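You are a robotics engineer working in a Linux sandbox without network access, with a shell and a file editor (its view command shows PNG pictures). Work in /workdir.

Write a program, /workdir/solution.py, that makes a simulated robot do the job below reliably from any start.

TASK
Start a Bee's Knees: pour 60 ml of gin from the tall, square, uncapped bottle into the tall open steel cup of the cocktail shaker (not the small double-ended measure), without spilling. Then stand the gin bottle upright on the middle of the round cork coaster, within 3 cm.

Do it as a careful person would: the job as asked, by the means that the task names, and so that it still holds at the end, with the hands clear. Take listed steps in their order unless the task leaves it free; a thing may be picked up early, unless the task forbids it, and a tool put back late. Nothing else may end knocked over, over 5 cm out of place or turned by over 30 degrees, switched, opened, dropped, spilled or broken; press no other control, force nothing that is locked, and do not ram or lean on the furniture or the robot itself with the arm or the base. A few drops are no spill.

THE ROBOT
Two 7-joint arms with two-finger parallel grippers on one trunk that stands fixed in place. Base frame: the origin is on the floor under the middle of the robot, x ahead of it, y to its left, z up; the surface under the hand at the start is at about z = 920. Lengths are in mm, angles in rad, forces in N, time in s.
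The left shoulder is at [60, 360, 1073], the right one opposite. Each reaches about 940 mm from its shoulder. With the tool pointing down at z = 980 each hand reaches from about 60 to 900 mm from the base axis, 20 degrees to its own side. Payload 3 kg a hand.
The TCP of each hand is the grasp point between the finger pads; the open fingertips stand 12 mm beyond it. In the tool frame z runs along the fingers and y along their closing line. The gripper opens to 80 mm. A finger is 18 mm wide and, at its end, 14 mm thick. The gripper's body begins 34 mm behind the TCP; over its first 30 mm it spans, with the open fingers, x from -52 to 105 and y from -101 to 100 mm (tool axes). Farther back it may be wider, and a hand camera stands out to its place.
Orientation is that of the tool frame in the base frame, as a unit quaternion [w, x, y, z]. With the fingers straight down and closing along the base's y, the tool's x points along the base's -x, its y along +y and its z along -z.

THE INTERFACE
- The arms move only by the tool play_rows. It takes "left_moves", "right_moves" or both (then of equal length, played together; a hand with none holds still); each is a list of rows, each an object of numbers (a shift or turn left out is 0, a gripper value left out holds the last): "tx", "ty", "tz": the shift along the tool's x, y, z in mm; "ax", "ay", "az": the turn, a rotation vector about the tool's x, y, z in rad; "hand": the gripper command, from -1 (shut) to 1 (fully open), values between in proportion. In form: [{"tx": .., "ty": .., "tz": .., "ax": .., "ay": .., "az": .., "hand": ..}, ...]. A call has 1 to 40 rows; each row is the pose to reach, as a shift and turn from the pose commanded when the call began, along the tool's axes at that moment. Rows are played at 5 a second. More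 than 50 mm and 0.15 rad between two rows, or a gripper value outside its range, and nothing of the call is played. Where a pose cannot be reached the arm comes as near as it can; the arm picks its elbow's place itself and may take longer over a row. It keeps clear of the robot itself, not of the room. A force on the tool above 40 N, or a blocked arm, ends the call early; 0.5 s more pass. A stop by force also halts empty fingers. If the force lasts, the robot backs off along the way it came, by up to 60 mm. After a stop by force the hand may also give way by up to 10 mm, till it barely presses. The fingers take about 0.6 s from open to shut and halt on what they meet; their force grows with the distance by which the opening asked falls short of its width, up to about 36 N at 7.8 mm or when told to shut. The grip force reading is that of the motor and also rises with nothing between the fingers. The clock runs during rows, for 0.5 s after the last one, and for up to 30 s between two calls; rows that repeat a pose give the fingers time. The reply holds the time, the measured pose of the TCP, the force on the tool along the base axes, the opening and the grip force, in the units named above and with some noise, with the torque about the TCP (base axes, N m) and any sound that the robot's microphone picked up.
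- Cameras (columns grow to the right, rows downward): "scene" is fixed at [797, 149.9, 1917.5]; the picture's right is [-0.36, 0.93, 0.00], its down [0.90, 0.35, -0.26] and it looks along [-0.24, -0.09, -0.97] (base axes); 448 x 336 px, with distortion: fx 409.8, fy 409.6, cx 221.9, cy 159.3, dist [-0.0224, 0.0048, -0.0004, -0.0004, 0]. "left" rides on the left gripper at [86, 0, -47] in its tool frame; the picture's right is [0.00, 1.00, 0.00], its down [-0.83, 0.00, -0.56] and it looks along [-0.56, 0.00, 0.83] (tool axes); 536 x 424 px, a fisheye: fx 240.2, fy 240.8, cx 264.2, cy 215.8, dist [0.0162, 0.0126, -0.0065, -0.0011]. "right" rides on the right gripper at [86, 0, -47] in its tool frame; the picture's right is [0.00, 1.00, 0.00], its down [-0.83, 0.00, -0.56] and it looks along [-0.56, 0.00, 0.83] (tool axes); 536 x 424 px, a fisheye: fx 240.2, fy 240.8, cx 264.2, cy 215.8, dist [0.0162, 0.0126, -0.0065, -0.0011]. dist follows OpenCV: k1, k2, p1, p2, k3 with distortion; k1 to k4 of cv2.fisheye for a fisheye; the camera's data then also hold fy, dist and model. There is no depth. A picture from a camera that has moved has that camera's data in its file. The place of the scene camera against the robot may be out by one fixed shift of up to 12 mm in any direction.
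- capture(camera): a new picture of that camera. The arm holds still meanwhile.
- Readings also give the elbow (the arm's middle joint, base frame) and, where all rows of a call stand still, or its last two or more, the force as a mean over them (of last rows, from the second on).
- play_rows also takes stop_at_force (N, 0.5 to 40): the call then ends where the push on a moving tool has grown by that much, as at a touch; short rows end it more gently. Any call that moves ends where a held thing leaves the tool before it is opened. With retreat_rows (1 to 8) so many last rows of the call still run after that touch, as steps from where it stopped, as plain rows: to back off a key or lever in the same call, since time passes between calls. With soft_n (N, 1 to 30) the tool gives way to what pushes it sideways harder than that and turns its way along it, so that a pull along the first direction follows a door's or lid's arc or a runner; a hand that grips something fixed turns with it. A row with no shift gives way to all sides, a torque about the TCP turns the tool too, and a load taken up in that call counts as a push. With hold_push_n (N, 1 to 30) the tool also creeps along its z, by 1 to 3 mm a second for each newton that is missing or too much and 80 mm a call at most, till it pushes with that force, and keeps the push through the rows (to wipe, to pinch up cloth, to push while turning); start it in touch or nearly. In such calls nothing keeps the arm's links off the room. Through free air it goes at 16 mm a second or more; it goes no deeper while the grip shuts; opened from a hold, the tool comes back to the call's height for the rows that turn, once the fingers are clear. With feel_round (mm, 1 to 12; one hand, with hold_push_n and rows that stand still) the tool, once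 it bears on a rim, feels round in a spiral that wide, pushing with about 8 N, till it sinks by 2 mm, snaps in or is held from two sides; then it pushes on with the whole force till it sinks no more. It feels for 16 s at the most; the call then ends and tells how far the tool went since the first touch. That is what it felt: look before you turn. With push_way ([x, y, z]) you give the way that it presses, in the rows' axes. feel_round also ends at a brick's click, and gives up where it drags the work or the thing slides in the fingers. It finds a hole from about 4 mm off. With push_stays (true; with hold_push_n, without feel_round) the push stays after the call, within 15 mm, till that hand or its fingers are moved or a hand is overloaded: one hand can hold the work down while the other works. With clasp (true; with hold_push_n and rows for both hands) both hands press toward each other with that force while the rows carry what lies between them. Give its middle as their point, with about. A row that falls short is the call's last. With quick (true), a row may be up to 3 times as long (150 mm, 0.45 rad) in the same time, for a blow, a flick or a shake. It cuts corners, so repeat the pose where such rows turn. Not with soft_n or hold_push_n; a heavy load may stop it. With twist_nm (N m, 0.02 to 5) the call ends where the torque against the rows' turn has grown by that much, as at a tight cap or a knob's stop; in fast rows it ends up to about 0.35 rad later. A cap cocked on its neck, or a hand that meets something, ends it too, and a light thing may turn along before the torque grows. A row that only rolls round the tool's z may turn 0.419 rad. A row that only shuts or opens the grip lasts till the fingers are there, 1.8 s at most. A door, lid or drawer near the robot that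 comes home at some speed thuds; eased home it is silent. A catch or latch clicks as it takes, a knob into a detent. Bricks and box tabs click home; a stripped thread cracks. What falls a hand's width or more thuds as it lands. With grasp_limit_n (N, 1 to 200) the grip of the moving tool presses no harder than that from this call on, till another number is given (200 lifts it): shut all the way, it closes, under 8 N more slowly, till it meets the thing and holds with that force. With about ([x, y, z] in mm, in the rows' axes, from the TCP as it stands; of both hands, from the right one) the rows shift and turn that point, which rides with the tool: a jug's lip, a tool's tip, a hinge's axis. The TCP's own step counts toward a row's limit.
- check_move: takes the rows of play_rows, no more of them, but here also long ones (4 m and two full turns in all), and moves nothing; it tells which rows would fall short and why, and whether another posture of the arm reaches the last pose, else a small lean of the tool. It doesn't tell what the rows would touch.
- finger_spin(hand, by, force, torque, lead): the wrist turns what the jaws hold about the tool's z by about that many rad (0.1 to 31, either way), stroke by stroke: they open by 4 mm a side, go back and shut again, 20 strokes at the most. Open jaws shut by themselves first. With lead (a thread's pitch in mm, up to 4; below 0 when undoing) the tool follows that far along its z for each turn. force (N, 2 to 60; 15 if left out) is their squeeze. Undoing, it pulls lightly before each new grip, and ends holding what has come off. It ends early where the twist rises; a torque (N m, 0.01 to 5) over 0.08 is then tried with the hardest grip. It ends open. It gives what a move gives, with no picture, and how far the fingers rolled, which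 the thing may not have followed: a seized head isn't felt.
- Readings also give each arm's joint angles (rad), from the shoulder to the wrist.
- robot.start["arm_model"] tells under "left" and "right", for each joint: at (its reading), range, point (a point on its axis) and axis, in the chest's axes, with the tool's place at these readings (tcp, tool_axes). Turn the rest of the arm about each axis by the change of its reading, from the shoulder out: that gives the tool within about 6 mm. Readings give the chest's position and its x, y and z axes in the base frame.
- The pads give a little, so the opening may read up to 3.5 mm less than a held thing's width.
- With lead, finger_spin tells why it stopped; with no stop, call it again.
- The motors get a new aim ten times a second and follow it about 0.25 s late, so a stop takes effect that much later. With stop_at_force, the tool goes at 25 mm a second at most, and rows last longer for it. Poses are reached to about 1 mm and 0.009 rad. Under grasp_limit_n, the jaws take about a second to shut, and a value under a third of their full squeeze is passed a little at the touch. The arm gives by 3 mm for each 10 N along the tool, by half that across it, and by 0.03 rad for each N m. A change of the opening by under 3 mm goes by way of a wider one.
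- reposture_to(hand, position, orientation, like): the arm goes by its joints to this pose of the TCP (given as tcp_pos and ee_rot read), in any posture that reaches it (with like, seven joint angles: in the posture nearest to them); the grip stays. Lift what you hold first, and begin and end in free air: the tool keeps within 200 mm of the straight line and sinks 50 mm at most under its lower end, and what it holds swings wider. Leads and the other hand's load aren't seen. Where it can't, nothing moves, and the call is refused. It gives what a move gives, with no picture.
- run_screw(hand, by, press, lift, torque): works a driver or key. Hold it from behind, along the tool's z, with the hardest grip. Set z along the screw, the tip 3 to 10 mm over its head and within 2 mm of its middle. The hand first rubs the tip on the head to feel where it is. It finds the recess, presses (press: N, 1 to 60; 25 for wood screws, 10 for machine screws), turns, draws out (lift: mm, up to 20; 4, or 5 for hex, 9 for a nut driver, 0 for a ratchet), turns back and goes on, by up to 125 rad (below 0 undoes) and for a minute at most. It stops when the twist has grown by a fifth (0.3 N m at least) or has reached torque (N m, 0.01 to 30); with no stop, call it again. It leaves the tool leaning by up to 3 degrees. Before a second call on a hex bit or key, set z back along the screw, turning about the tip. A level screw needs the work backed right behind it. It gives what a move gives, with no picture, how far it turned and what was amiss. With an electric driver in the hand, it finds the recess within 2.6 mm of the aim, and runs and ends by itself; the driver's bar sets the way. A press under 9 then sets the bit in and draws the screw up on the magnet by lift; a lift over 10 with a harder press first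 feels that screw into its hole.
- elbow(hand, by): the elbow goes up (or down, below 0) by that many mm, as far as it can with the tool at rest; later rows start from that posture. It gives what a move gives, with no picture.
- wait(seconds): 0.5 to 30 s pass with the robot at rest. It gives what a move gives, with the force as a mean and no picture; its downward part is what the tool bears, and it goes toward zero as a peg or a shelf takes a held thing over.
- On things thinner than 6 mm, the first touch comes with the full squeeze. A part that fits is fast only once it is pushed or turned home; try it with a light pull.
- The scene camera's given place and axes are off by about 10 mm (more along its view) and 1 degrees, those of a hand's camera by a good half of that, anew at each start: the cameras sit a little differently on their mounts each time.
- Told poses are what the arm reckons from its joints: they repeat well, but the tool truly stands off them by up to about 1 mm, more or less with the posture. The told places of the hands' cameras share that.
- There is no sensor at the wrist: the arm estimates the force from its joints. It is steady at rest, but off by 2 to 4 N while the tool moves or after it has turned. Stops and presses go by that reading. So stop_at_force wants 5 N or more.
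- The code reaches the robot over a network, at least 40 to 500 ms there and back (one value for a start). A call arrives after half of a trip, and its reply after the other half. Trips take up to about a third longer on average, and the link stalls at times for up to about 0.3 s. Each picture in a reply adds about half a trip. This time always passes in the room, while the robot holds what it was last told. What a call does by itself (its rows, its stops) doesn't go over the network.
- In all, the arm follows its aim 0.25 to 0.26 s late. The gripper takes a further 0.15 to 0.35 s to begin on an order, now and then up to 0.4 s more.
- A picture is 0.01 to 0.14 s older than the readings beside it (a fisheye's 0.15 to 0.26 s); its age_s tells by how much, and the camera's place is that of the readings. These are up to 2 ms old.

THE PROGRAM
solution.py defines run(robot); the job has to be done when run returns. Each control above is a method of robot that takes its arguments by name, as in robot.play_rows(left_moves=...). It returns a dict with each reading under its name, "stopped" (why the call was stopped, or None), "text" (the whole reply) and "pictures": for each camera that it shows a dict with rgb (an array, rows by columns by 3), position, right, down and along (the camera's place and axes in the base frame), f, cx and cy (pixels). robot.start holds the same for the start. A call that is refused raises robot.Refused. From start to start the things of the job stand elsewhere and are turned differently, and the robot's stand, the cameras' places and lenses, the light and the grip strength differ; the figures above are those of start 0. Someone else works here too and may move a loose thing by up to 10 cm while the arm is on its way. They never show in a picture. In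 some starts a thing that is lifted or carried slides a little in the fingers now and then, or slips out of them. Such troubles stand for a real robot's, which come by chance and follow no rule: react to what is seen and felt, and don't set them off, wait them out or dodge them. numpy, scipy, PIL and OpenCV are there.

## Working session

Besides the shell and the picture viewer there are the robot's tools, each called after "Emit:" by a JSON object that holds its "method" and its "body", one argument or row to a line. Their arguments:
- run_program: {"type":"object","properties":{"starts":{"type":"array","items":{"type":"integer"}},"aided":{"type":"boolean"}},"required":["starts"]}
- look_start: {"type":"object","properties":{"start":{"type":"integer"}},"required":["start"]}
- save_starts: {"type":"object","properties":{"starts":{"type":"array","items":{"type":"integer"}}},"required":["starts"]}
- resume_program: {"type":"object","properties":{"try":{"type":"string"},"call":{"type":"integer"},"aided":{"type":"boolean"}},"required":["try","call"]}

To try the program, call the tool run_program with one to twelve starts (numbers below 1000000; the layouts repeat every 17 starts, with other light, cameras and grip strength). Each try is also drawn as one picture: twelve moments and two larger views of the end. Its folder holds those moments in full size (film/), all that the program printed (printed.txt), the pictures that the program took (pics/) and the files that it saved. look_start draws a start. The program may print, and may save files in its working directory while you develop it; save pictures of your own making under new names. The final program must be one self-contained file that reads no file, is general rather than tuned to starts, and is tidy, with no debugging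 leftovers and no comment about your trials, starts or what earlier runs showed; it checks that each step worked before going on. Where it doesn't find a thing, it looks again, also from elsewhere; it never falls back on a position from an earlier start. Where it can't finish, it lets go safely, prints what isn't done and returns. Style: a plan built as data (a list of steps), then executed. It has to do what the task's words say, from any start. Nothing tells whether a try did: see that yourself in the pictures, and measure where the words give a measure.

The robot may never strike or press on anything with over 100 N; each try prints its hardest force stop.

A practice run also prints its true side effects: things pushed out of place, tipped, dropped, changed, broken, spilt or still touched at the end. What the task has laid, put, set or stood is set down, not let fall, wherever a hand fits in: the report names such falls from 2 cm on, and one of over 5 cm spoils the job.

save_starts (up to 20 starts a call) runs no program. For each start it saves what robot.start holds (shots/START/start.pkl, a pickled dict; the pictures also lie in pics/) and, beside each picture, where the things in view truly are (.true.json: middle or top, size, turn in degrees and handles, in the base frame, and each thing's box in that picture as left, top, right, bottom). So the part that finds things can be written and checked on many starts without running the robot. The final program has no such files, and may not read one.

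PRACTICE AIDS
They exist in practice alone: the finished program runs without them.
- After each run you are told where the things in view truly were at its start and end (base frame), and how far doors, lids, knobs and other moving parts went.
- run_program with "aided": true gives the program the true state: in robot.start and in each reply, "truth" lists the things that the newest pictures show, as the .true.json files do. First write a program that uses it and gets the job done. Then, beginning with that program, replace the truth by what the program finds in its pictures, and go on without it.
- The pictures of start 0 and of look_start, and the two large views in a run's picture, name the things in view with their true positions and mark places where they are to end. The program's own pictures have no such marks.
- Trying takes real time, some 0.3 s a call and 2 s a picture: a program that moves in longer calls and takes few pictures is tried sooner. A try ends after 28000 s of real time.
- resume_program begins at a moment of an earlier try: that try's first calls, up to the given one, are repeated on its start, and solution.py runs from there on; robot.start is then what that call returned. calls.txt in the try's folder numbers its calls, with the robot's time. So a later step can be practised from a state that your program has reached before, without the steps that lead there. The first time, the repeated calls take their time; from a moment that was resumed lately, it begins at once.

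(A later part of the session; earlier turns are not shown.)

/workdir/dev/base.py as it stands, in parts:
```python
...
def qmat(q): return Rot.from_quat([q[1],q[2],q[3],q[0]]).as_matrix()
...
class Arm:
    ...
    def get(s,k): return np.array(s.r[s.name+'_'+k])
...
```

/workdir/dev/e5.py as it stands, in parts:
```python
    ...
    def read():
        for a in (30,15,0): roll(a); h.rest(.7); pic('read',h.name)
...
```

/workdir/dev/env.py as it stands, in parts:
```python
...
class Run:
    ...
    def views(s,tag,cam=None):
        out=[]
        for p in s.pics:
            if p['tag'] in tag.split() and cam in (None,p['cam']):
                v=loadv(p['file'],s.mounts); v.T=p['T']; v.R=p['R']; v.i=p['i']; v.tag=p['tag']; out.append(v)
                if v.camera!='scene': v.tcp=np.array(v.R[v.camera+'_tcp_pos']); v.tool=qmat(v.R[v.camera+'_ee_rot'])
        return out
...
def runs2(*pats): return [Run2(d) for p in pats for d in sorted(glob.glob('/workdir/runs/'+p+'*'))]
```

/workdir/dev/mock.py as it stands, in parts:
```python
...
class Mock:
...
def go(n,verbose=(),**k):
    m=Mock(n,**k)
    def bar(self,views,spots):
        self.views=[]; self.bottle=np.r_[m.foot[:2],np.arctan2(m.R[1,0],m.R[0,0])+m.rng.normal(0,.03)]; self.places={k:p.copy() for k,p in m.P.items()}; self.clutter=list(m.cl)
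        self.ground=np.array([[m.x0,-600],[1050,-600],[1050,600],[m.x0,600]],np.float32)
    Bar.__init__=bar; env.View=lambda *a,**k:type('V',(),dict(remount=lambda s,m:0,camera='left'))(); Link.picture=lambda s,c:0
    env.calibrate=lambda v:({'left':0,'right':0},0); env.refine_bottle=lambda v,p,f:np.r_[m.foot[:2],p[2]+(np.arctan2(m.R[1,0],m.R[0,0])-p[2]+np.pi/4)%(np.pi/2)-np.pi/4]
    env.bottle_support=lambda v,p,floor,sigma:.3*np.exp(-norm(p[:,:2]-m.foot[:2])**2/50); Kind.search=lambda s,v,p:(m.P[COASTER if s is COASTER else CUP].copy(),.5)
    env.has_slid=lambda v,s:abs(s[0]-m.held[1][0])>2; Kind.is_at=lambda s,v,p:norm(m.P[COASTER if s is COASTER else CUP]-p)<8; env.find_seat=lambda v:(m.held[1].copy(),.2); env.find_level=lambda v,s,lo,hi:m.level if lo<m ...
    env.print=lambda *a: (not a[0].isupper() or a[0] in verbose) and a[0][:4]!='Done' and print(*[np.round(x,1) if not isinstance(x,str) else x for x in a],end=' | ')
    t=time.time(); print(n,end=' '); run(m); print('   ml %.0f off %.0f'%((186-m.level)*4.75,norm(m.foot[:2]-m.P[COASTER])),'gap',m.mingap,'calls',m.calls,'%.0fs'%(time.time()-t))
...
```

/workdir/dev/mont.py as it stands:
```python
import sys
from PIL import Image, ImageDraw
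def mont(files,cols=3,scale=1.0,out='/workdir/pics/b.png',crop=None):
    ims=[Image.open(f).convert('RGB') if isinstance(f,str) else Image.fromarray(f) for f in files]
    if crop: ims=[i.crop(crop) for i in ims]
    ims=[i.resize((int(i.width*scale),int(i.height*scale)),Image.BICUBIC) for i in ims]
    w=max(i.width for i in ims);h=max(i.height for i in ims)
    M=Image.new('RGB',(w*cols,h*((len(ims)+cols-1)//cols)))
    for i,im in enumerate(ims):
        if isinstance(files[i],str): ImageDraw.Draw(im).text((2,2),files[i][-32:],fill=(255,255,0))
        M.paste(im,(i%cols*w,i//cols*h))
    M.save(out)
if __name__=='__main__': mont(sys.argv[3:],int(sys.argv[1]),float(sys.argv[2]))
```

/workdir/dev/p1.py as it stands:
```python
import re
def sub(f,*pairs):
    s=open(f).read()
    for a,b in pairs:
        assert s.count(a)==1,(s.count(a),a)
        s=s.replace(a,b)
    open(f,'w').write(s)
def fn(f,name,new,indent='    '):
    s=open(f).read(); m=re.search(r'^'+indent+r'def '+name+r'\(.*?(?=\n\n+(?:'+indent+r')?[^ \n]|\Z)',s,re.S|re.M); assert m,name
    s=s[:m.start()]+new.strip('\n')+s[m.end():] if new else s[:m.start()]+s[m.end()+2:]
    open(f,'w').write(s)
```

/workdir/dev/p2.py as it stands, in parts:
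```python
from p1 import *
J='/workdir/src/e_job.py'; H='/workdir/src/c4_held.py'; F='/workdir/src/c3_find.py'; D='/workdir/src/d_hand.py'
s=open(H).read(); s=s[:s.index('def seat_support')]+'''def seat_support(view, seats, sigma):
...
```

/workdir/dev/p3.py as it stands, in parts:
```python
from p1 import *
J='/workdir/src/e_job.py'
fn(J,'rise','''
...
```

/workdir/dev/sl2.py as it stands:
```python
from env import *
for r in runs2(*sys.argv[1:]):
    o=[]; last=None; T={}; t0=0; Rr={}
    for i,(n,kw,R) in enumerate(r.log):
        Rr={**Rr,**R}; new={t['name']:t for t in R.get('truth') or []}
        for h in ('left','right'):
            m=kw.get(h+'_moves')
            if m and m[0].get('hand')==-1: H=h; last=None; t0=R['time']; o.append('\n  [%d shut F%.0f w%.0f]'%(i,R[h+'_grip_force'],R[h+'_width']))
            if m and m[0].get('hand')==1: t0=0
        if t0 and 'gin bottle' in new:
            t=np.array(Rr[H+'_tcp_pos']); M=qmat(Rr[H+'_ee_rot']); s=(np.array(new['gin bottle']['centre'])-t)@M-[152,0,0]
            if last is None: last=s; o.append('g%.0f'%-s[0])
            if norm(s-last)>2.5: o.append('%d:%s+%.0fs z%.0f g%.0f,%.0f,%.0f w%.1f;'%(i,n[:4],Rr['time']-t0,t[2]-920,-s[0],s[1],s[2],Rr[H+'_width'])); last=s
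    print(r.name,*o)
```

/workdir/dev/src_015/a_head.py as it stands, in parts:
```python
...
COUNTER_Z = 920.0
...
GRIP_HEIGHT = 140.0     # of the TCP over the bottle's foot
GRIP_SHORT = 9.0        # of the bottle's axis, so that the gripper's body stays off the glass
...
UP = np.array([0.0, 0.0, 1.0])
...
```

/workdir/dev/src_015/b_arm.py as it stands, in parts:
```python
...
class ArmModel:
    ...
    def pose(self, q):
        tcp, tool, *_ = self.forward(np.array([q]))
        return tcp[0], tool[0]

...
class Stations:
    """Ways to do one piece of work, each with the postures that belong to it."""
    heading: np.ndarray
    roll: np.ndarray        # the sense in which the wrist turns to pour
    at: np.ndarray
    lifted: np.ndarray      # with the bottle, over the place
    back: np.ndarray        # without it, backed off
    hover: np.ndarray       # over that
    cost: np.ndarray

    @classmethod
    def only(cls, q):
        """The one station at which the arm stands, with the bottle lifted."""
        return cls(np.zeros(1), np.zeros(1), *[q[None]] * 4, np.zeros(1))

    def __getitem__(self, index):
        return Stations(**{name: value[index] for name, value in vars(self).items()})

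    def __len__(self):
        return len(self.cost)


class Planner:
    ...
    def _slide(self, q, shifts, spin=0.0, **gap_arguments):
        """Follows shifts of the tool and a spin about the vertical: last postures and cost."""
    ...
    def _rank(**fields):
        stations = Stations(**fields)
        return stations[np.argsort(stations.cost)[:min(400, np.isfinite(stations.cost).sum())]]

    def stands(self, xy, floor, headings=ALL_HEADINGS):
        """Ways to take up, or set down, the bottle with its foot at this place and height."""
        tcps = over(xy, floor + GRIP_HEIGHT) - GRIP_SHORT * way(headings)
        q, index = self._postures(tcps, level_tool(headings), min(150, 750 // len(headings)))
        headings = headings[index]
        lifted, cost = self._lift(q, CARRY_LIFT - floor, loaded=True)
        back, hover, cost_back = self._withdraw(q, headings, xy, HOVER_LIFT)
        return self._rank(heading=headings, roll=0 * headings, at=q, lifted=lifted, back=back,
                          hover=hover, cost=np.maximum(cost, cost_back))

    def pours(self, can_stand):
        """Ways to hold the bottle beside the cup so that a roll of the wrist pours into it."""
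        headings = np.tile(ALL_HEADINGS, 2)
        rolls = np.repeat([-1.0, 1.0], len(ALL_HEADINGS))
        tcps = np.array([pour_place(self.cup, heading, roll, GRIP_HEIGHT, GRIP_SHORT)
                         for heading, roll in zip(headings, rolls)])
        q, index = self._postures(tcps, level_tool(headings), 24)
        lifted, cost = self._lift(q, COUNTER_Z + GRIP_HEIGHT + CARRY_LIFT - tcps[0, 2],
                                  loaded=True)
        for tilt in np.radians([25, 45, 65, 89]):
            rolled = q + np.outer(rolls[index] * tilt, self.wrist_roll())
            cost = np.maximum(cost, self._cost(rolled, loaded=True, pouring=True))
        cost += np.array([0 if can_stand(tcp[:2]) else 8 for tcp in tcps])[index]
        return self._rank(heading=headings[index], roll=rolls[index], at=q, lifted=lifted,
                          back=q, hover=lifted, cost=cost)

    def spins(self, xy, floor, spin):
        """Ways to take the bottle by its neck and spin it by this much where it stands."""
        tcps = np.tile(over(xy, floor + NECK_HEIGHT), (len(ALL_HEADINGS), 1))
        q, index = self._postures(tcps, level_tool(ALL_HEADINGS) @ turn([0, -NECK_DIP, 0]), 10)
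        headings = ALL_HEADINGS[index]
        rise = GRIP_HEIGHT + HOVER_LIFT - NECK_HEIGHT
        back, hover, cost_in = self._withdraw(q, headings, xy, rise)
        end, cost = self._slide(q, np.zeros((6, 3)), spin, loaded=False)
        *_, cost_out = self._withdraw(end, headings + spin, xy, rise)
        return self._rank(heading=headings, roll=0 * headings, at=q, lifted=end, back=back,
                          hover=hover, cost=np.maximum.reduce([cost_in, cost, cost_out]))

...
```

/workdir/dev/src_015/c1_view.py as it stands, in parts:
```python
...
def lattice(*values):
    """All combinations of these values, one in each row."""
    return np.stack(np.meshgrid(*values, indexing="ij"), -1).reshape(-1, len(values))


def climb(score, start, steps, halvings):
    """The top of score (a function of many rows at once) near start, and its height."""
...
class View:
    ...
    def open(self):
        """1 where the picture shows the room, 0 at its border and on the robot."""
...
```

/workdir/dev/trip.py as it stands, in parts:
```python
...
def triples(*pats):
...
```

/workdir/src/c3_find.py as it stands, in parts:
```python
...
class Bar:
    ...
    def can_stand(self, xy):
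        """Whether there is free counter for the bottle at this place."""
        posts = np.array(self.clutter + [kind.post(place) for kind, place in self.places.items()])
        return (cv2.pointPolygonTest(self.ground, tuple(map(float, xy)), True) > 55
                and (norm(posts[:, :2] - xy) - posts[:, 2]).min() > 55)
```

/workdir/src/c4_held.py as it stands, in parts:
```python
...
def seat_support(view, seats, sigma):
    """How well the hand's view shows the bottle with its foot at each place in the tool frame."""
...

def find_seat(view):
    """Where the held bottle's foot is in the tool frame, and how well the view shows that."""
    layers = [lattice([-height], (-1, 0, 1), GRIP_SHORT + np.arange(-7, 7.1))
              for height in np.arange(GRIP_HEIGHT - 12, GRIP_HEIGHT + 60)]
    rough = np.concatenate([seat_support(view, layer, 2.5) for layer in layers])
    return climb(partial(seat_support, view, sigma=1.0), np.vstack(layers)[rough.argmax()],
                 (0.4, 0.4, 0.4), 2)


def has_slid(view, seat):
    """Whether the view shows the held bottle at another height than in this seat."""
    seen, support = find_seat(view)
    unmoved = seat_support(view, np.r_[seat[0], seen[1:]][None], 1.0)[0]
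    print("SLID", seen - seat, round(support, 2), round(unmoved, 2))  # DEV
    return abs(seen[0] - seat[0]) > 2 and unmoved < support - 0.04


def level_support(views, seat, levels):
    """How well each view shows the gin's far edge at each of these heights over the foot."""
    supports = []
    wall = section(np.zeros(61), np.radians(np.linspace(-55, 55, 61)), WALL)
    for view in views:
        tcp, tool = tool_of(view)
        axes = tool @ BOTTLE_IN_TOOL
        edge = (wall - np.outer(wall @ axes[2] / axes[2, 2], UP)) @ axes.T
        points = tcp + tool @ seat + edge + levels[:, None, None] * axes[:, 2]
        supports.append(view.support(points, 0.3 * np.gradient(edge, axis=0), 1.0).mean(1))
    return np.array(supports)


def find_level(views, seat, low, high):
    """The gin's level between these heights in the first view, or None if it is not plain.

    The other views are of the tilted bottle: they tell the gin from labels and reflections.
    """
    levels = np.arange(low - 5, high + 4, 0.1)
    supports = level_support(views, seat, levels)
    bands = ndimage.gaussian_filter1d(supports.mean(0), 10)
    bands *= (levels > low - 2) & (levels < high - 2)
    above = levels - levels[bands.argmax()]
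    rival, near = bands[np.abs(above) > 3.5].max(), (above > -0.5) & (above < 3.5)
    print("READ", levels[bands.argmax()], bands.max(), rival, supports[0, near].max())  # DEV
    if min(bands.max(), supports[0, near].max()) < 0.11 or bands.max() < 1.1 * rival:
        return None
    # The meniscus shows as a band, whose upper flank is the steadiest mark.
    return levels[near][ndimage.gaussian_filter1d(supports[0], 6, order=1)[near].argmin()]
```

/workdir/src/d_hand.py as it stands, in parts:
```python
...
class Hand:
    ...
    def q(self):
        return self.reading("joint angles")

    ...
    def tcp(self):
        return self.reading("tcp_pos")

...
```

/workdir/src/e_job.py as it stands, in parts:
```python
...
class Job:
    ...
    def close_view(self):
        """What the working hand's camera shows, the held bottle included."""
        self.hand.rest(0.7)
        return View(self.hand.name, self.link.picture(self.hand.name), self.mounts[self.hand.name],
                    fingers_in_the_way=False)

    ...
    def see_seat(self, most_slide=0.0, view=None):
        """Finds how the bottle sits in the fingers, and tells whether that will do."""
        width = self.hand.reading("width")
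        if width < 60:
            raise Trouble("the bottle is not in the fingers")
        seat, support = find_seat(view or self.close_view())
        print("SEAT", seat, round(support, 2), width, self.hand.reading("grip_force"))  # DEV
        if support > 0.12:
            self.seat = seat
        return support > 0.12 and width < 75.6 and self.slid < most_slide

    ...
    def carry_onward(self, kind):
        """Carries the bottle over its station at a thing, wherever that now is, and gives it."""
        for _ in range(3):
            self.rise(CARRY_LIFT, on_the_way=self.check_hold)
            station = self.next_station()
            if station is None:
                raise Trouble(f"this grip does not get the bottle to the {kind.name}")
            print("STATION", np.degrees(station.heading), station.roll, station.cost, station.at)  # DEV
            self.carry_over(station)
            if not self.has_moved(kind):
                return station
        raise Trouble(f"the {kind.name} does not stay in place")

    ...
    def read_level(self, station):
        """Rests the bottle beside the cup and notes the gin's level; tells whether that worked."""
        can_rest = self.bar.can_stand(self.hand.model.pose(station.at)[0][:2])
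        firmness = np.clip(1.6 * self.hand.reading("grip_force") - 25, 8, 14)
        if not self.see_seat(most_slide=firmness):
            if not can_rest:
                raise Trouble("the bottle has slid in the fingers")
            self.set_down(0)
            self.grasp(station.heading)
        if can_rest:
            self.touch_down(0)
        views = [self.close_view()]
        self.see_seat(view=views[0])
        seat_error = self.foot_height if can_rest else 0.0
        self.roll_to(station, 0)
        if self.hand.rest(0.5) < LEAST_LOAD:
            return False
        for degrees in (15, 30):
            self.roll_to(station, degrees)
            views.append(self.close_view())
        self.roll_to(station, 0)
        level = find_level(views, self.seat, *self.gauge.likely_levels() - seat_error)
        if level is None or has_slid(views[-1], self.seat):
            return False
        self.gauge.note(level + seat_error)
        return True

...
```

```bash
cd /workdir/dev; cat > p4.py <<'E'
from p1 import *
J='/workdir/src/e_job.py'; B='/workdir/src/b_arm.py'
sub(B,('''    roll: np.ndarray        # the sense in which the wrist turns to pour
''','''    roll: np.ndarray        # the sense in which the wrist turns to pour
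    can_rest: np.ndarray    # whether the bottle can be lowered onto the counter there
'''),
('cls(np.zeros(1), np.zeros(1), *[q[None]] * 4, np.zeros(1))','cls(*np.zeros((3, 1)), *[q[None]] * 4, np.zeros(1))'),
('''        stations = Stations(**fields)
''','''        blank = np.zeros(len(fields["cost"]))
        stations = Stations(**{"roll": blank, "can_rest": blank, **fields})
'''),
('''heading=headings, roll=0 * headings, at=q, lifted=lifted, back=back,
                          hover=hover, cost=''','''heading=headings, at=q, lifted=lifted, back=back, hover=hover,
                          cost='''),
('''heading=headings, roll=0 * headings, at=q, lifted=end, back=back,
                          hover=hover, cost=''','''heading=headings, at=q, lifted=end, back=back, hover=hover,
                          cost='''),
('''        cost += np.array([0 if can_stand(tcp[:2]) else 8 for tcp in tcps])[index]
        return self._rank(heading=headings[index], roll=rolls[index], at=q, lifted=lifted,
                          back=q, hover=lifted, cost=cost)
''','''        _, cost_down = self._slide(q, [(COUNTER_Z + GRIP_HEIGHT - tcps[0, 2]) * UP], loaded=True)
        can_rest = np.array([can_stand(tcp[:2]) for tcp in tcps])[index] & np.isfinite(cost_down)
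        return self._rank(heading=headings[index], roll=rolls[index], can_rest=can_rest, at=q,
                          lifted=lifted, back=q, hover=lifted,
                          cost=np.where(can_rest, np.maximum(cost, cost_down), cost + 7))
'''))
sub(J,('''        can_rest = self.bar.can_stand(self.hand.model.pose(station.at)[0][:2])
''',''),('if not can_rest:','if not station.can_rest:'),('''        if can_rest:
''','''        if station.can_rest:
'''),('if can_rest else','if station.can_rest else'),('station.roll, station.cost,','station.roll, station.can_rest, station.cost,'))
E
python p4.py; sed -i 's/np.round(x,1) if not isinstance(x,str)/np.round(x*1,1) if not isinstance(x,str)/' mock.py; (python mock.py "slide=0,verbose=('STATION',)" > m1.txt 2>&1 &  python mock.py "slide=.1,move='coaster'" > m2.txt 2>&1; wait); sed 's/\[[^]]*\]//g' m1.txt; cut -c1-230 m2.txt
```

```text
0 STATION 72.0 -1.0 1 0.4  | STATION 96.0 0.0 0.0 0.0  |    ml 58 off 0 gap (29, 93) calls 176 6s
1 STATION -84.0 1.0 1 0.4  | STATION -108.0 0.0 0.0 0.0  |    ml 58 off 0 gap (40, 51) calls 129 5s
2 STATION -24.0 -1.0 1 0.4  | STATION -24.0 0.0 0.0 0.1  |    ml 58 off 0 gap (31, 84) calls 174 5s
3 STATION -12.0 1.0 1 0.4  | STATION 24.0 0.0 0.0 0.0  |    ml 58 off 0 gap (20, 38) calls 128 4s
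4 STATION -48.0 1.0 1 0.4  | STATION 48.0 0.0 0.0 0.0  |    ml 58 off 0 gap (40, 50) calls 129 4s
5 STATION 96.0 -1.0 1 0.7  | STATION 84.0 0.0 0.0 0.0  |    ml 58 off 0 gap (32, 50) calls 129 4s
6 STATION -12.0 -1.0 1 0.4  | STATION -24.0 0.0 0.0 0.1  |    ml 58 off 0 gap (40, 52) calls 128 3s
7 STATION -24.0 -1.0 1 0.4  | STATION -24.0 0.0 0.0 0.3  |    ml 58 off 0 gap (35, 122) calls 127 3s
8 STATION -60.0 1.0 1 0.4  | STATION -84.0 0.0 0.0 0.0  |    ml 58 off 0 gap (21, 92) calls 178 5s
9 STATION 48.0 -1.0 1 0.4  | STATION 72.0 0.0 0.0 0.0  |    ml 58 off 0 gap (40, 51) calls 129 3s
10 STATION -36.0 -1.0 0 8.1  | STATION -72.0 0.0 0.0 0.2  |    ml 58 off 0 gap (28, 97) calls 165 5s
11 STATION -24.0 -1.0 1 0.4  | STATION -36.0 0.0 0.0 0.3  |    ml 58 off 0 gap (35, 118) calls 126 3s
12 STATION 36.0 1.0 1 0.4  | STATION 48.0 0.0 0.0 2.7  |    ml 58 off 0 gap (19, 172) calls 183 20s
13 STATION 0.0 -1.0 1 0.4  | STATION 36.0 0.0 0.0 0.0  |    ml 58 off 0 gap (28, 39) calls 128 5s
14 STATION -84.0 1.0 1 0.4  | STATION -156.0 0.0 0.0 0.0  |    ml 58 off 0 gap (40, 51) calls 129 5s
15 STATION -12.0 1.0 1 0.4  | STATION 24.0 0.0 0.0 0.0  |    ml 58 off 0 gap (40, 96) calls 173 6s
16 STATION -12.0 -1.0 1 0.4  | STATION -72.0 0.0 0.0 0.2  |    ml 58 off 0 gap (40, 98) calls 175 6s
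0 MOVE [733. -92.] |    ml 58 off 0 gap (29, 93) calls 239 6s
1 MOVE [543. 120.] |    ml 58 off 3 gap (40, 51) calls 155 5s
2 MOVE [ 973. -327.] |    ml 58 off 0 gap (31, 84) calls 225 6s
3 MOVE [618. 162.] |    ml 58 off 3 gap (20, 38) calls 154 5s
4 MOVE [404. 355.] |    ml 58 off 0 gap (40, 50) calls 193 4s
5 MOVE [ 619. -128.] |    ml 58 off 0 gap (32, 50) calls 143 4s
6 MOVE [ 813. -286.] |    ml 58 off 2 gap (30, 141) calls 149 3s
7 MOVE [864. -47.] |    ml 58 off 2 gap (40, 51) calls 203 3s
8 MOVE [669. 323.] |    ml 58 off 2 gap (21, 92) calls 233 6s
9 MOVE [ 841. -354.] |    ml 58 off 4 gap (39, 51) calls 143 3s
10 MOVE [ 704. -152.] |    ml 58 off 3 gap (28, 97) calls 185 5s
11 MOVE [ 771. -219.] |    ml 58 off 0 gap (39, 262) calls 270 4s
12 MOVE [900. -22.] | Could not stand the bottle on the coaster: this grip does not get the bottle to the coaster. | Could not stand the bottle on the coaster: this grip does not get the bottle to the coaster. | Could not stand th
13 MOVE [323. 161.] |    ml 58 off 0 gap (28, 39) calls 194 6s
14 MOVE [296.  74.] |    ml 58 off 4 gap (40, 51) calls 155 6s
15 MOVE [488. 235.] |    ml 58 off 3 gap (40, 96) calls 176 7s
16 MOVE [ 690. -280.] |    ml 58 off 2 gap (40, 98) calls 238 8s
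```

```bash
cd /workdir/dev; cat > p5.py <<'E'
from p1 import *
J='/workdir/src/e_job.py'; H='/workdir/src/c4_held.py'
s=open(H).read(); s=s[:s.index('def find_seat')]+'''def find_seat(view, last):
    """Where the held bottle's foot is in the tool frame, and how well the view shows that."""
    layers = [lattice([-height], (-1, 0, 1), GRIP_SHORT + np.arange(-7, 7.1))
              for height in np.arange(GRIP_HEIGHT - 12, GRIP_HEIGHT + 60)]
    rough = np.concatenate([seat_support(view, layer, 2.5) for layer in layers])
    kept, new = (climb(partial(seat_support, view, sigma=1.0), start, (0.4, 0.4, 0.4), 2)
                 for start in (last, np.vstack(layers)[rough.argmax()]))
    return new if new[1] > kept[1] + 0.025 else kept


'''+s[s.index('def level_support'):]
open(H,'w').write(s.replace('(above < 3.5)','(above < 4)'))
sub(J,('find_seat(view or self.close_view())','find_seat(view or self.close_view(), self.seat)'),
('''        if level is None or has_slid(views[-1], self.seat):''','''        print("SLID", find_seat(views[-1], self.seat)[0] - self.seat, seat_error)  # DEV
        if level is None or self.seat[0] - find_seat(views[-1], self.seat)[0][0] > 2.5:'''))
sub('mock.py',("env.find_seat=lambda v:","env.find_seat=lambda v,l:"))
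E
python p5.py; cat > t13.py <<'E'
from trip import *
import env
env.print=lambda *a:0; name=None
for r,i,V in triples('014','015'):
    if r.name!=name: seat=np.array([-140.,0,9]); name=r.name; print(); print(name[4:],end=' ')
    seat,s=find_seat(V[2],seat); s2,_=find_seat(V[0],seat); l=find_level(V[::-1],seat,160,195)
    print('| %.1f d%.1f e%.1f L%.1f'%(seat[0],s2[0]-seat[0],seat[0]-V[2].true[0],l or 0),end=' ')
E
python t13.py; python mock.py "slide=.1" 1 10
```

```text
start63 | -139.2 d0.0 e0.6 L186.2 | -139.0 d-0.1 e1.4 L177.2 | -139.1 d0.2 e1.4 L173.8 
start38 | -148.0 d0.4 e-0.6 L186.6 | -152.0 d0.5 e0.1 L178.0 | -152.4 d0.3 e-0.3 L175.9 | -163.7 d5.7 e-0.4 L173.9 | -146.7 d-0.2 e-0.1 L173.1 
start40 | -139.1 d0.1 e1.1 L185.0 | -147.0 d0.6 e-0.0 L181.4 | -148.0 d0.3 e0.1 L174.4 | -149.3 d0.1 e-0.2 L173.2 
start51 | -150.4 d3.3 e0.1 L186.3 | -157.6 d0.6 e-0.2 L0.0 | -140.2 d0.0 e0.4 L185.8 | -150.8 d-0.6 e-0.6 L180.1 | -152.3 d0.8 e-0.2 L174.4 | -139.7 d-0.4 e0.3 L173.4 | -140.9 d-0.1 e0.4 L171.3 | -142.0 d0.8 e0.1 L168.4 
start52 | -138.5 d0.1 e0.4 L185.8 | -138.7 d0.4 e1.0 L178.0 | -138.7 d0.4 e1.1 L174.3 | -138.8 d0.3 e0.1 L172.5 
start53 | -140.5 d-0.2 e-0.2 L185.8 | -140.7 d0.3 e-0.3 L178.7 | -140.4 d-0.3 e0.4 L175.8 | -140.6 d-0.2 e-0.0 L175.9 
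start61 | -143.4 d-0.5 e-0.2 L185.8 | -143.6 d-0.4 e-0.4 L178.2 | -152.2 d1.9 e-0.1 L178.1 | -152.4 d0.0 e-0.5 L173.0 
start64 | -139.1 d-0.4 e1.0 L185.2 | -139.3 d-0.6 e1.6 L178.1 | -140.8 d0.0 e1.8 L173.0 | -141.2 d-1.0 e2.0 L169.6 
start66 | -135.2 d0.1 e5.2 L182.4 | -134.7 d-0.1 e5.5 L173.3 | -135.2 d0.4 e4.9 L170.6 | -135.3 d0.5 e4.8 L170.3 
start67 | -147.2 d-0.3 e-0.1 L186.9 | -147.6 d0.1 e-0.2 L178.3 | -150.1 d-0.4 e-0.3 L175.3 | -156.3 d0.1 e-0.3 L173.5 1    ml 58 off 2 gap (40, 51) calls 141 5s
10    ml 58 off 2 gap (28, 97) calls 174 6s
```

```bash
cd /workdir/dev; cat > p6.py <<'E'
from p1 import *
J='/workdir/src/e_job.py'; H='/workdir/src/c4_held.py'
s=open(H).read(); s=s[:s.index('def find_level')]+'''def find_level(views, seat, low, high):
    """The gin's level between these heights, or None if the views do not show it plainly.

    The views are of the bottle at several tilts, which tells the gin from labels and reflections.
    """
    levels = np.arange(low - 5, high + 4, 0.1)
    supports = level_support(views, seat, levels).mean(0)
    bands = ndimage.gaussian_filter1d(supports, 10) * (levels > low - 2) * (levels < high - 2)
    band = bands.argmax()
    rival = bands[np.abs(levels - levels[band]) > 3.5].max()
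    print("READ", levels[band], bands[band], rival)  # DEV
    if bands[band] < max(0.11, 1.1 * rival):
        return None
    # The meniscus shows as a band, whose upper flank is the steadiest mark.
    flank = ndimage.gaussian_filter1d(supports, 6, order=1)[band:band + 35].argmin()
    return levels[band + flank]


'''
open(H,'w').write(s)
sub(J,('[0][0] > 2.5','[0][0] > 1.2'))
E
python p6.py; python mock.py "slide=.1" 1 10; sh mk.sh shim.py wrap.py
```

```text
1    ml 58 off 2 gap (40, 51) calls 141 5s
10    ml 58 off 2 gap (28, 97) calls 174 5s
```

Emit:
{"method": "run_program", "body": {
  "starts": [38,40,51,59,64,67],
  "aided": true
}}

```text
start 38: the program ran to its end; ended at 326 s after 196 calls; force stops 0; side effects: none; picture: runs/016_start38/film.png
truly, at the start (base frame, mm): gin bottle middle [631.0, -184.0, 1072.0], turned 101.0 degrees; cocktail shaker middle [463.0, -323.0, 995.0], turned -4.0 degrees; coaster middle [355.0, 318.0, 923.0], turned -142.0 degrees; ice cube middle [643.0, -500.0, 986.0], turned 129.0 degrees; ice cube middle [618.0, -516.0, 986.0], turned 55.0 degrees; shaker lid middle [647.0, -360.0, 956.0], turned 90.0 degrees; ice cube middle [642.0, -532.0, 986.0], turned 157.0 degrees; ice cube middle [684.0, -534.0, 984.0], turned -175.0 degrees; ice cube middle [672.0, -518.0, 961.0], turned -59.0 degrees; ice cube middle [656.0, -579.0, 986.0], turned -92.0 degrees; ice cube middle [611.0, -552.0, 961.0], turned -93.0 degrees; ice cube middle [705.0, -518.0, 962.0], turned -87.0 degrees; ice cube middle [636.0, -561.0, 961.0], turned -7.0 degrees; ice cube middle [663.0, -553.0, 961.0], turned -102.0 degrees; ice cube middle [690.0, -566.0, 976.0], turned -130.0 degrees; jigger middle [785.0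, -385.0, 978.0], turned 90.0 degrees
truly, at the end (base frame, mm): gin bottle middle [355.0, 317.0, 1078.0], turned -132.0 degrees; cocktail shaker middle [463.0, -323.0, 995.0], turned -4.0 degrees; coaster middle [355.0, 318.0, 923.0], turned -142.0 degrees
truly, parts that move: empty swing-top bottle stopper turns from 0 (shut) to 180 (open) degrees: -0 at the start, -0 to -0 on the way, -0 at the end; empty swing-top bottle bail turns from 0 (shut) to 170 (open) degrees: -0 at the start, -0 to -0 on the way, -0 at the end; middle bar drawer slides from 0 (shut) to 320 (open) mm: 0 at the start, 0 to 0 on the way, 0 at the end
196 Done: 65 ml poured, and the bottle stands 0 mm from the coaster's middle.

start 40: the program ran to its end; ended at 345 s after 185 calls; force stops 0; side effects: none; picture: runs/016_start40/film.png
truly, at the start (base frame, mm): gin bottle middle [407.0, -65.0, 1072.0], turned 111.0 degrees; cocktail shaker middle [872.0, 201.0, 995.0], turned -9.0 degrees; coaster middle [873.0, -207.0, 923.0], turned 159.0 degrees; jigger middle [515.0, 285.0, 978.0], turned -90.0 degrees; cocktail glass middle [456.0, -206.0, 979.0], turned -90.0 degrees; coupe glass middle [385.0, -305.0, 979.0], turned -90.0 degrees; shaker lid middle [653.0, 260.0, 956.0], turned -90.0 degrees
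truly, at the end (base frame, mm): gin bottle middle [875.0, -208.0, 1078.0], turned 156.0 degrees; cocktail shaker middle [872.0, 201.0, 995.0], turned -9.0 degrees; coaster middle [873.0, -207.0, 923.0], turned 159.0 degrees
truly, parts that move: empty swing-top bottle stopper turns from 0 (shut) to 180 (open) degrees: -0 at the start, -0 to -0 on the way, -0 at the end
185 Done: 59 ml poured, and the bottle stands 3 mm from the coaster's middle.

start 51: the program ran to its end; ended at 568 s after 332 calls; force stops 0; side effects: none; picture: runs/016_start51/film.png
truly, at the start (base frame, mm): gin bottle middle [808.0, 172.0, 1072.0], turned 30.0 degrees; cocktail shaker middle [654.0, 225.0, 995.0], turned -29.0 degrees; coaster middle [714.0, -38.0, 923.0], turned 74.0 degrees; cocktail glass middle [506.0, -106.0, 979.0], turned -90.0 degrees; coupe glass middle [435.0, -205.0, 979.0], turned -90.0 degrees; lemon middle [561.0, -345.0, 951.0]
truly, at the end (base frame, mm): gin bottle middle [714.0, -38.0, 1078.0], turned 96.0 degrees; cocktail shaker middle [654.0, 225.0, 995.0], turned -29.0 degrees; coaster middle [714.0, -38.0, 923.0], turned 74.0 degrees
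truly, parts that move: empty swing-top bottle stopper turns from 0 (shut) to 180 (open) degrees: -0 at the start, -0 to -0 on the way, -0 at the end
331 Done: 67 ml poured, and the bottle stands 0 mm from the coaster's middle.

start 59: the program ran to its end; ended at 478 s after 294 calls; force stops 0; side effects: none; picture: runs/016_start59/film.png
truly, at the start (base frame, mm): gin bottle middle [837.0, -160.0, 1072.0], turned 149.0 degrees; cocktail shaker middle [671.0, -201.0, 995.0], turned 31.0 degrees; coaster middle [600.0, 251.0, 923.0], turned -131.0 degrees
truly, at the end (base frame, mm): gin bottle middle [600.0, 253.0, 1078.0], turned 120.0 degrees; cocktail shaker middle [671.0, -201.0, 995.0], turned 31.0 degrees; coaster middle [600.0, 251.0, 923.0], turned -131.0 degrees
truly, parts that move: honey syrup bottle lever turns from 0 (shut) to 135 (open) degrees: 25 at the start, 25 to 25 on the way, 25 at the end; honey syrup bottle stopper turns from 0 (shut) to 180 (open) degrees: -63.8 at the start, -63.8 to -63.8 on the way, -63.8 at the end; middle bar drawer slides from 0 (shut) to 320 (open) mm: 0 at the start, 0 to 0 on the way, 0 at the end
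293 Done: 59 ml poured, and the bottle stands 2 mm from the coaster's middle.

start 64: the program ran to its end; ended at 390 s after 279 calls; force stops 0; side effects: none; picture: runs/016_start64/film.png
truly, at the start (base frame, mm): gin bottle middle [498.0, -148.0, 1072.0], turned -101.0 degrees; cocktail shaker middle [469.0, 92.0, 995.0], turned -89.0 degrees; coaster middle [235.0, 146.0, 923.0], turned -121.0 degrees
truly, at the end (base frame, mm): gin bottle middle [238.0, 149.0, 1078.0], turned -54.0 degrees; cocktail shaker middle [469.0, 92.0, 995.0], turned -89.0 degrees; coaster middle [235.0, 146.0, 923.0], turned -122.0 degrees
truly, parts that move: honey syrup bottle lever turns from 0 (shut) to 135 (open) degrees: 25 at the start, 25 to 25 on the way, 25 at the end
278 Done: 60 ml poured, and the bottle stands 1 mm from the coaster's middle.

start 67: the program ran to its end; ended at 385 s after 240 calls; force stops 0; side effects: none; picture: runs/016_start67/film.png
truly, at the start (base frame, mm): gin bottle middle [719.0, -88.0, 1072.0], turned -8.0 degrees; cocktail shaker middle [847.0, 188.0, 995.0], turned 154.0 degrees; coaster middle [717.0, -219.0, 923.0], turned 112.0 degrees; jigger middle [565.0, 285.0, 978.0], turned -90.0 degrees; cocktail glass middle [506.0, -206.0, 979.0], turned -90.0 degrees; coupe glass middle [435.0, -305.0, 979.0], turned -90.0 degrees
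truly, at the end (base frame, mm): gin bottle middle [718.0, -217.0, 1078.0], turned -72.0 degrees; cocktail shaker middle [847.0, 188.0, 995.0], turned 154.0 degrees; coaster middle [717.0, -220.0, 923.0], turned 112.0 degrees
truly, parts that move: empty swing-top bottle stopper turns from 0 (shut) to 180 (open) degrees: -0 at the start, -0 to -0 on the way, -0 at the end
240 Done: 65 ml poured, and the bottle stands 0 mm from the coaster's middle.
```

```bash
cd /workdir/dev; cat > pr.py <<'E'
from env import *
for r in runs2(*sys.argv[1:]):
    print(r.name); o=[]
    ev=[(int(l[0]),l) for l in r.lines if l[2] in('LEVEL','SLID','READ','Could')]
    for i,(n,kw,R) in enumerate(r.log):
        for h in ('left','right'):
            m=kw.get(h+'_moves')
            if m and list(m[0])==['az']:
                P=r.log[i-1][2]
                def sag(R):
                    b=[t for t in R.get('truth') or [] if t['name']=='gin bottle']
                    if not b: return ''
                    d=np.diff(b[0]['foot_top_z'])[0]; a=np.radians(np.arange(50,90,.05)); t=a[np.abs(304*np.cos(a)+76*np.sin(a)-d).argmin()]
                    return '%.1f'%np.degrees(np.arccos(qmat(R[h+'_ee_rot'])[2,0])-t)
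                o.append('%d TIP F%.0f w%.1f/%.1f sag %s/%s'%(i,P[h+'_grip_force'],P[h+'_width'],R[h+'_width'],sag(P),sag(R)))
            if m and m[0].get('hand')==-1: o.append('SHUT')
        for j,l in ev:
            if j==i:
                o.append(' '.join((l[2][0],*l[3].split())))
                if l[2]=='LEVEL': print('  ',*o); o=[]
    if o: print('  ',*o)
E
python pr.py 016; python sl2.py 016
```

```text
016_start38
   SHUT R 184.6 0.27 0.09 S [ 0. -0.3 0.1] 0.7 L 186.8 0.0 0 79.2
   90 TIP F27 w75.1/75.1 sag 0.8/0.7 R 177.5 0.25 0.11 S [ 0.3 -0.2 0.1] 0.8 L 180.2 31.35 [83.43 6. ] 79.41
   111 TIP F27 w74.8/74.8 sag 0.3/0.4 R 170.8 0.21 0.09 S [-3.2 -0.1 0.2] 0.5 R 173.8 0.28 0.09 S [ 0.2 -0.3 0.3] 0.5 L 176.1 50.83 [83.05 6. ] 79.37
   148 TIP F27 w74.8/74.8 sag 0.5/0.4 R 171.0 0.31 0.07 S [ 0.3 -0.1 0.3] 0.5 L 173.2 64.6 [82.53 5. ] 78.9
016_start40
   SHUT SHUT R 184.7 0.25 0.04 S [-0.3 0.1 0.1] 0.9 L 187.0 0.0 0 79.2
   98 TIP F24 w74.9/74.9 sag 0.9/0.8 R 177.7 0.27 0.0 S [-0.5 0. 0. ] 1.3 L 180.3 31.83 [83.43 6. ] 79.39
   119 TIP F24 w74.9/74.9 sag 0.6/0.8 R 174.1 0.25 0.04 S [-0.3 0.1 0.1] 0.8 L 176.3 50.83 [83.01 6. ] 79.36
   140 TIP F24 w74.9/74.9 sag 0.8/1.1 R 172.3 0.25 0.04 S [-0.6 0.1 0. ] 1.1 L 174.6 58.9 [82.52 5. ] 79.36
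016_start51
   SHUT SHUT R 184.8 0.22 0.08 S [-0.3 0.2 0.2] 0.4 L 186.5 0.0 0 79.2
   152 TIP F21 w75.2/75.2 sag 1.7/1.6 R 180.8 0.22 0.06 S [-0.2 -0.1 0. ] 0.0 L 182.1 20.9 [83.43 6. ] 79.60000000000001
   173 TIP F21 w75.2/75.9 sag 1.6/3.4 SHUT R 180.3 0.22 0.07 S [-0.6 0.1 0. ] 0.4 L 182.1 20.9 [83.47 6. ] 80.00000000000001
   202 TIP F21 w75.2/76.3 sag 1.3/4.6 SHUT R 174.7 0.28 0.06 S [-0.4 0.1 0.2] 0.1 L 176.4 47.98 [83.87 6. ] 79.87
   231 TIP F21 w76.6/76.6 sag 5.7/5.9 SHUT R 173.7 0.27 0.04 S [0.2 0.1 0. ] 1.5 L 176.8 46.08 [83.17 5. ] 80.27
   260 TIP F21 w75.2/75.2 sag 0.9/0.6 R 169.8 0.2 0.06 S [-7.8 0.3 0.1] 0.6 SHUT R 169.9 0.29 0.1 S [-0.3 0.1 0. ] 1.0 L 172.3 67.45 [83.44 6. ] 79.58
016_start59
   SHUT SHUT SHUT R 183.7 0.28 0.16 S [0. 0. 0.] 1.4 L 187.0 0.0 0 79.2
   160 TIP F28 w74.9/74.9 sag 0.4/0.5 R 174.7 0.28 0.07 S [0.1 0. 0.1] 1.8 L 178.4 40.85 [83.43 6. ] 78.99
   181 TIP F28 w74.9/74.9 sag 0.3/0.4 R 172.9 0.27 0.07 S [0. 0. 0.] 1.4 L 176.1 51.78 [82.35 6. ] 79.18
   202 TIP F28 w74.9/74.9 sag 1.2/1.0 R 172.3 0.26 0.11 S [ 0.2 -0.1 0.1] 1.1 L 174.9 57.48 [82.54 4. ] 79.39
   223 TIP F28 w75.5/75.5 sag 2.8/2.8 SHUT SHUT R 171.2 0.29 0.07 S [-0.2 -0.3 0.1] 1.7 L 174.6 58.9 [82.57 2. ] 79.74
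016_start64
   SHUT R 181.5 0.37 0.06 S [-1.6 0.9 0.1] 3.9 R 181.4 0.37 0.06 S [-1. 0.8 0. ] 3.7 L 186.4 0.0 0 79.2
   106 TIP F22 w75.1/75.1 sag 1.0/0.8 R 175.7 0.37 0.04 S [-3.4 0.4 -0.1] 5.2 R 176.4 0.36 0.04 S [-1.7 0.5 0. ] 4.0 R 177.3 0.37 0.04 S [-2.2 0.3 -0.1] 3.2 R 177.4 0.38 0.05 S [-2.2 0.4 -0.1] 2.9 R 178.8 0.37 0.06 S [-1.1 0.8 0.2] 1.9 L 182.0 20.9 [83.43 6. ] 79.60000000000001
   191 TIP F22 w75.2/75.2 sag 1.2/1.2 R 176.9 0.37 0.06 S [0.1 0. 0.2] 0.6 L 178.9 35.63 [83.47 6. ] 80.00000000000001
   212 TIP F22 w75.2/75.2 sag 1.2/1.3 R 173.7 0.4 0.1 S [-0.3 0.3 0. ] 1.3 L 176.4 47.5 [83.52 6. ] 80.31
   233 TIP F22 w75.2/75.2 sag 1.4/1.6 R 171.4 0.41 0.06 S [0.3 0.1 0. ] 0.9 L 173.7 60.33 [83.63 5. ] 80.07
016_start67
   SHUT SHUT R 184.9 0.17 0.04 S [-0.1 0. -0.1] 1.0 L 187.3 0.0 0 79.2
   152 TIP F44 w74.9/74.9 sag 0.5/0.5 R 177.2 0.21 0.05 S [0.1 0. 0.1] 0.8 L 179.0 39.43 [83.43 6. ] 79.05
   173 TIP F44 w74.9/74.9 sag 0.4/0.5 R 173.8 0.23 0.05 S [0. 0. 0.] 1.1 L 176.0 53.68 [82.45 6. ] 79.05
   194 TIP F44 w74.9/74.9 sag 0.4/0.4 R 171.4 0.23 0.06 S [0.1 0. 0.1] 1.0 L 173.7 64.6 [82.26 4. ] 78.57
016_start38 
  [54 shut F27 w75] g140 89:repo+52s z184 g144,0,9 w75.1; 123:wait+105s z185 g148,0,9 w74.8;
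016_start40 
  [53 shut F24 w75] g140 54:play+2s z156 g154,-0,8 w74.9; 
  [61 shut F24 w75] g140 69:play+13s z340 g149,1,12 w74.9; 120:repo+105s z185 g151,-0,12 w74.9;
016_start51 
  [53 shut F21 w31] g260 55:play+6s z280 g266,-0,52 w30.4; 
  [116 shut F21 w75] g140 135:play+34s z151 g146,0,9 w74.9; 154:wait+62s z185 g148,-1,9 w74.9; 173:play+90s z186 g152,-0,9 w75.9; 174:repo+92s z186 g160,0,9 w74.9; 
  [182 shut F21 w75] g140 186:play+8s z144 g144,0,11 w74.9; 202:play+30s z186 g151,1,11 w76.3; 203:repo+32s z186 g154,-0,11 w74.9; 
  [211 shut F22 w75] g140 228:wait+24s z185 g145,-0,10 w74.9; 230:repo+27s z184 g154,0,9 w76.6; 232:repo+32s z185 g158,-0,9 w74.9; 
  [240 shut F21 w75] g139 262:wait+34s z186 g142,-0,8 w74.9; 274:repo+50s z185 g150,0,8 w74.9; 280:play+58s z179 g154,-0,7 w74.9; 
  [286 shut F21 w75] g141 302:repo+22s z185 g146,0,8 w74.9; 307:play+30s z339 g151,-0,8 w74.9;
016_start59 
  [53 shut F28 w31] g259 
  [116 shut F28 w75] g140 117:play+2s z159 g159,-0,8 w74.9; 
  [124 shut F28 w75] g141 201:repo+113s z186 g148,1,11 w74.9; 222:repo+143s z186 g159,1,11 w75.5; 
  [231 shut F28 w75] g139 239:repo+11s z187 g186,-1,7 w77.8; 240:wait+13s z193 g193,0,4 w74.6; 
  [247 shut F28 w75] g141 264:play+22s z238 g154,0,8 w74.9; 268:play+28s z340 g158,0,8 w74.6;
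016_start64 
  [54 shut F22 w75] g140 108:wait+72s z185 g142,-0,8 w74.9; 190:repo+169s z186 g144,-0,8 w75.2; 213:repo+202s z185 g148,-0,8 w74.9; 252:wait+251s z237 g151,0,8 w74.9;
016_start67 
  [55 shut F44 w31] g260 
  [115 shut F44 w75] g139 131:play+19s z316 g145,-0,9 w74.9; 151:repo+52s z186 g151,0,10 w74.9;
```

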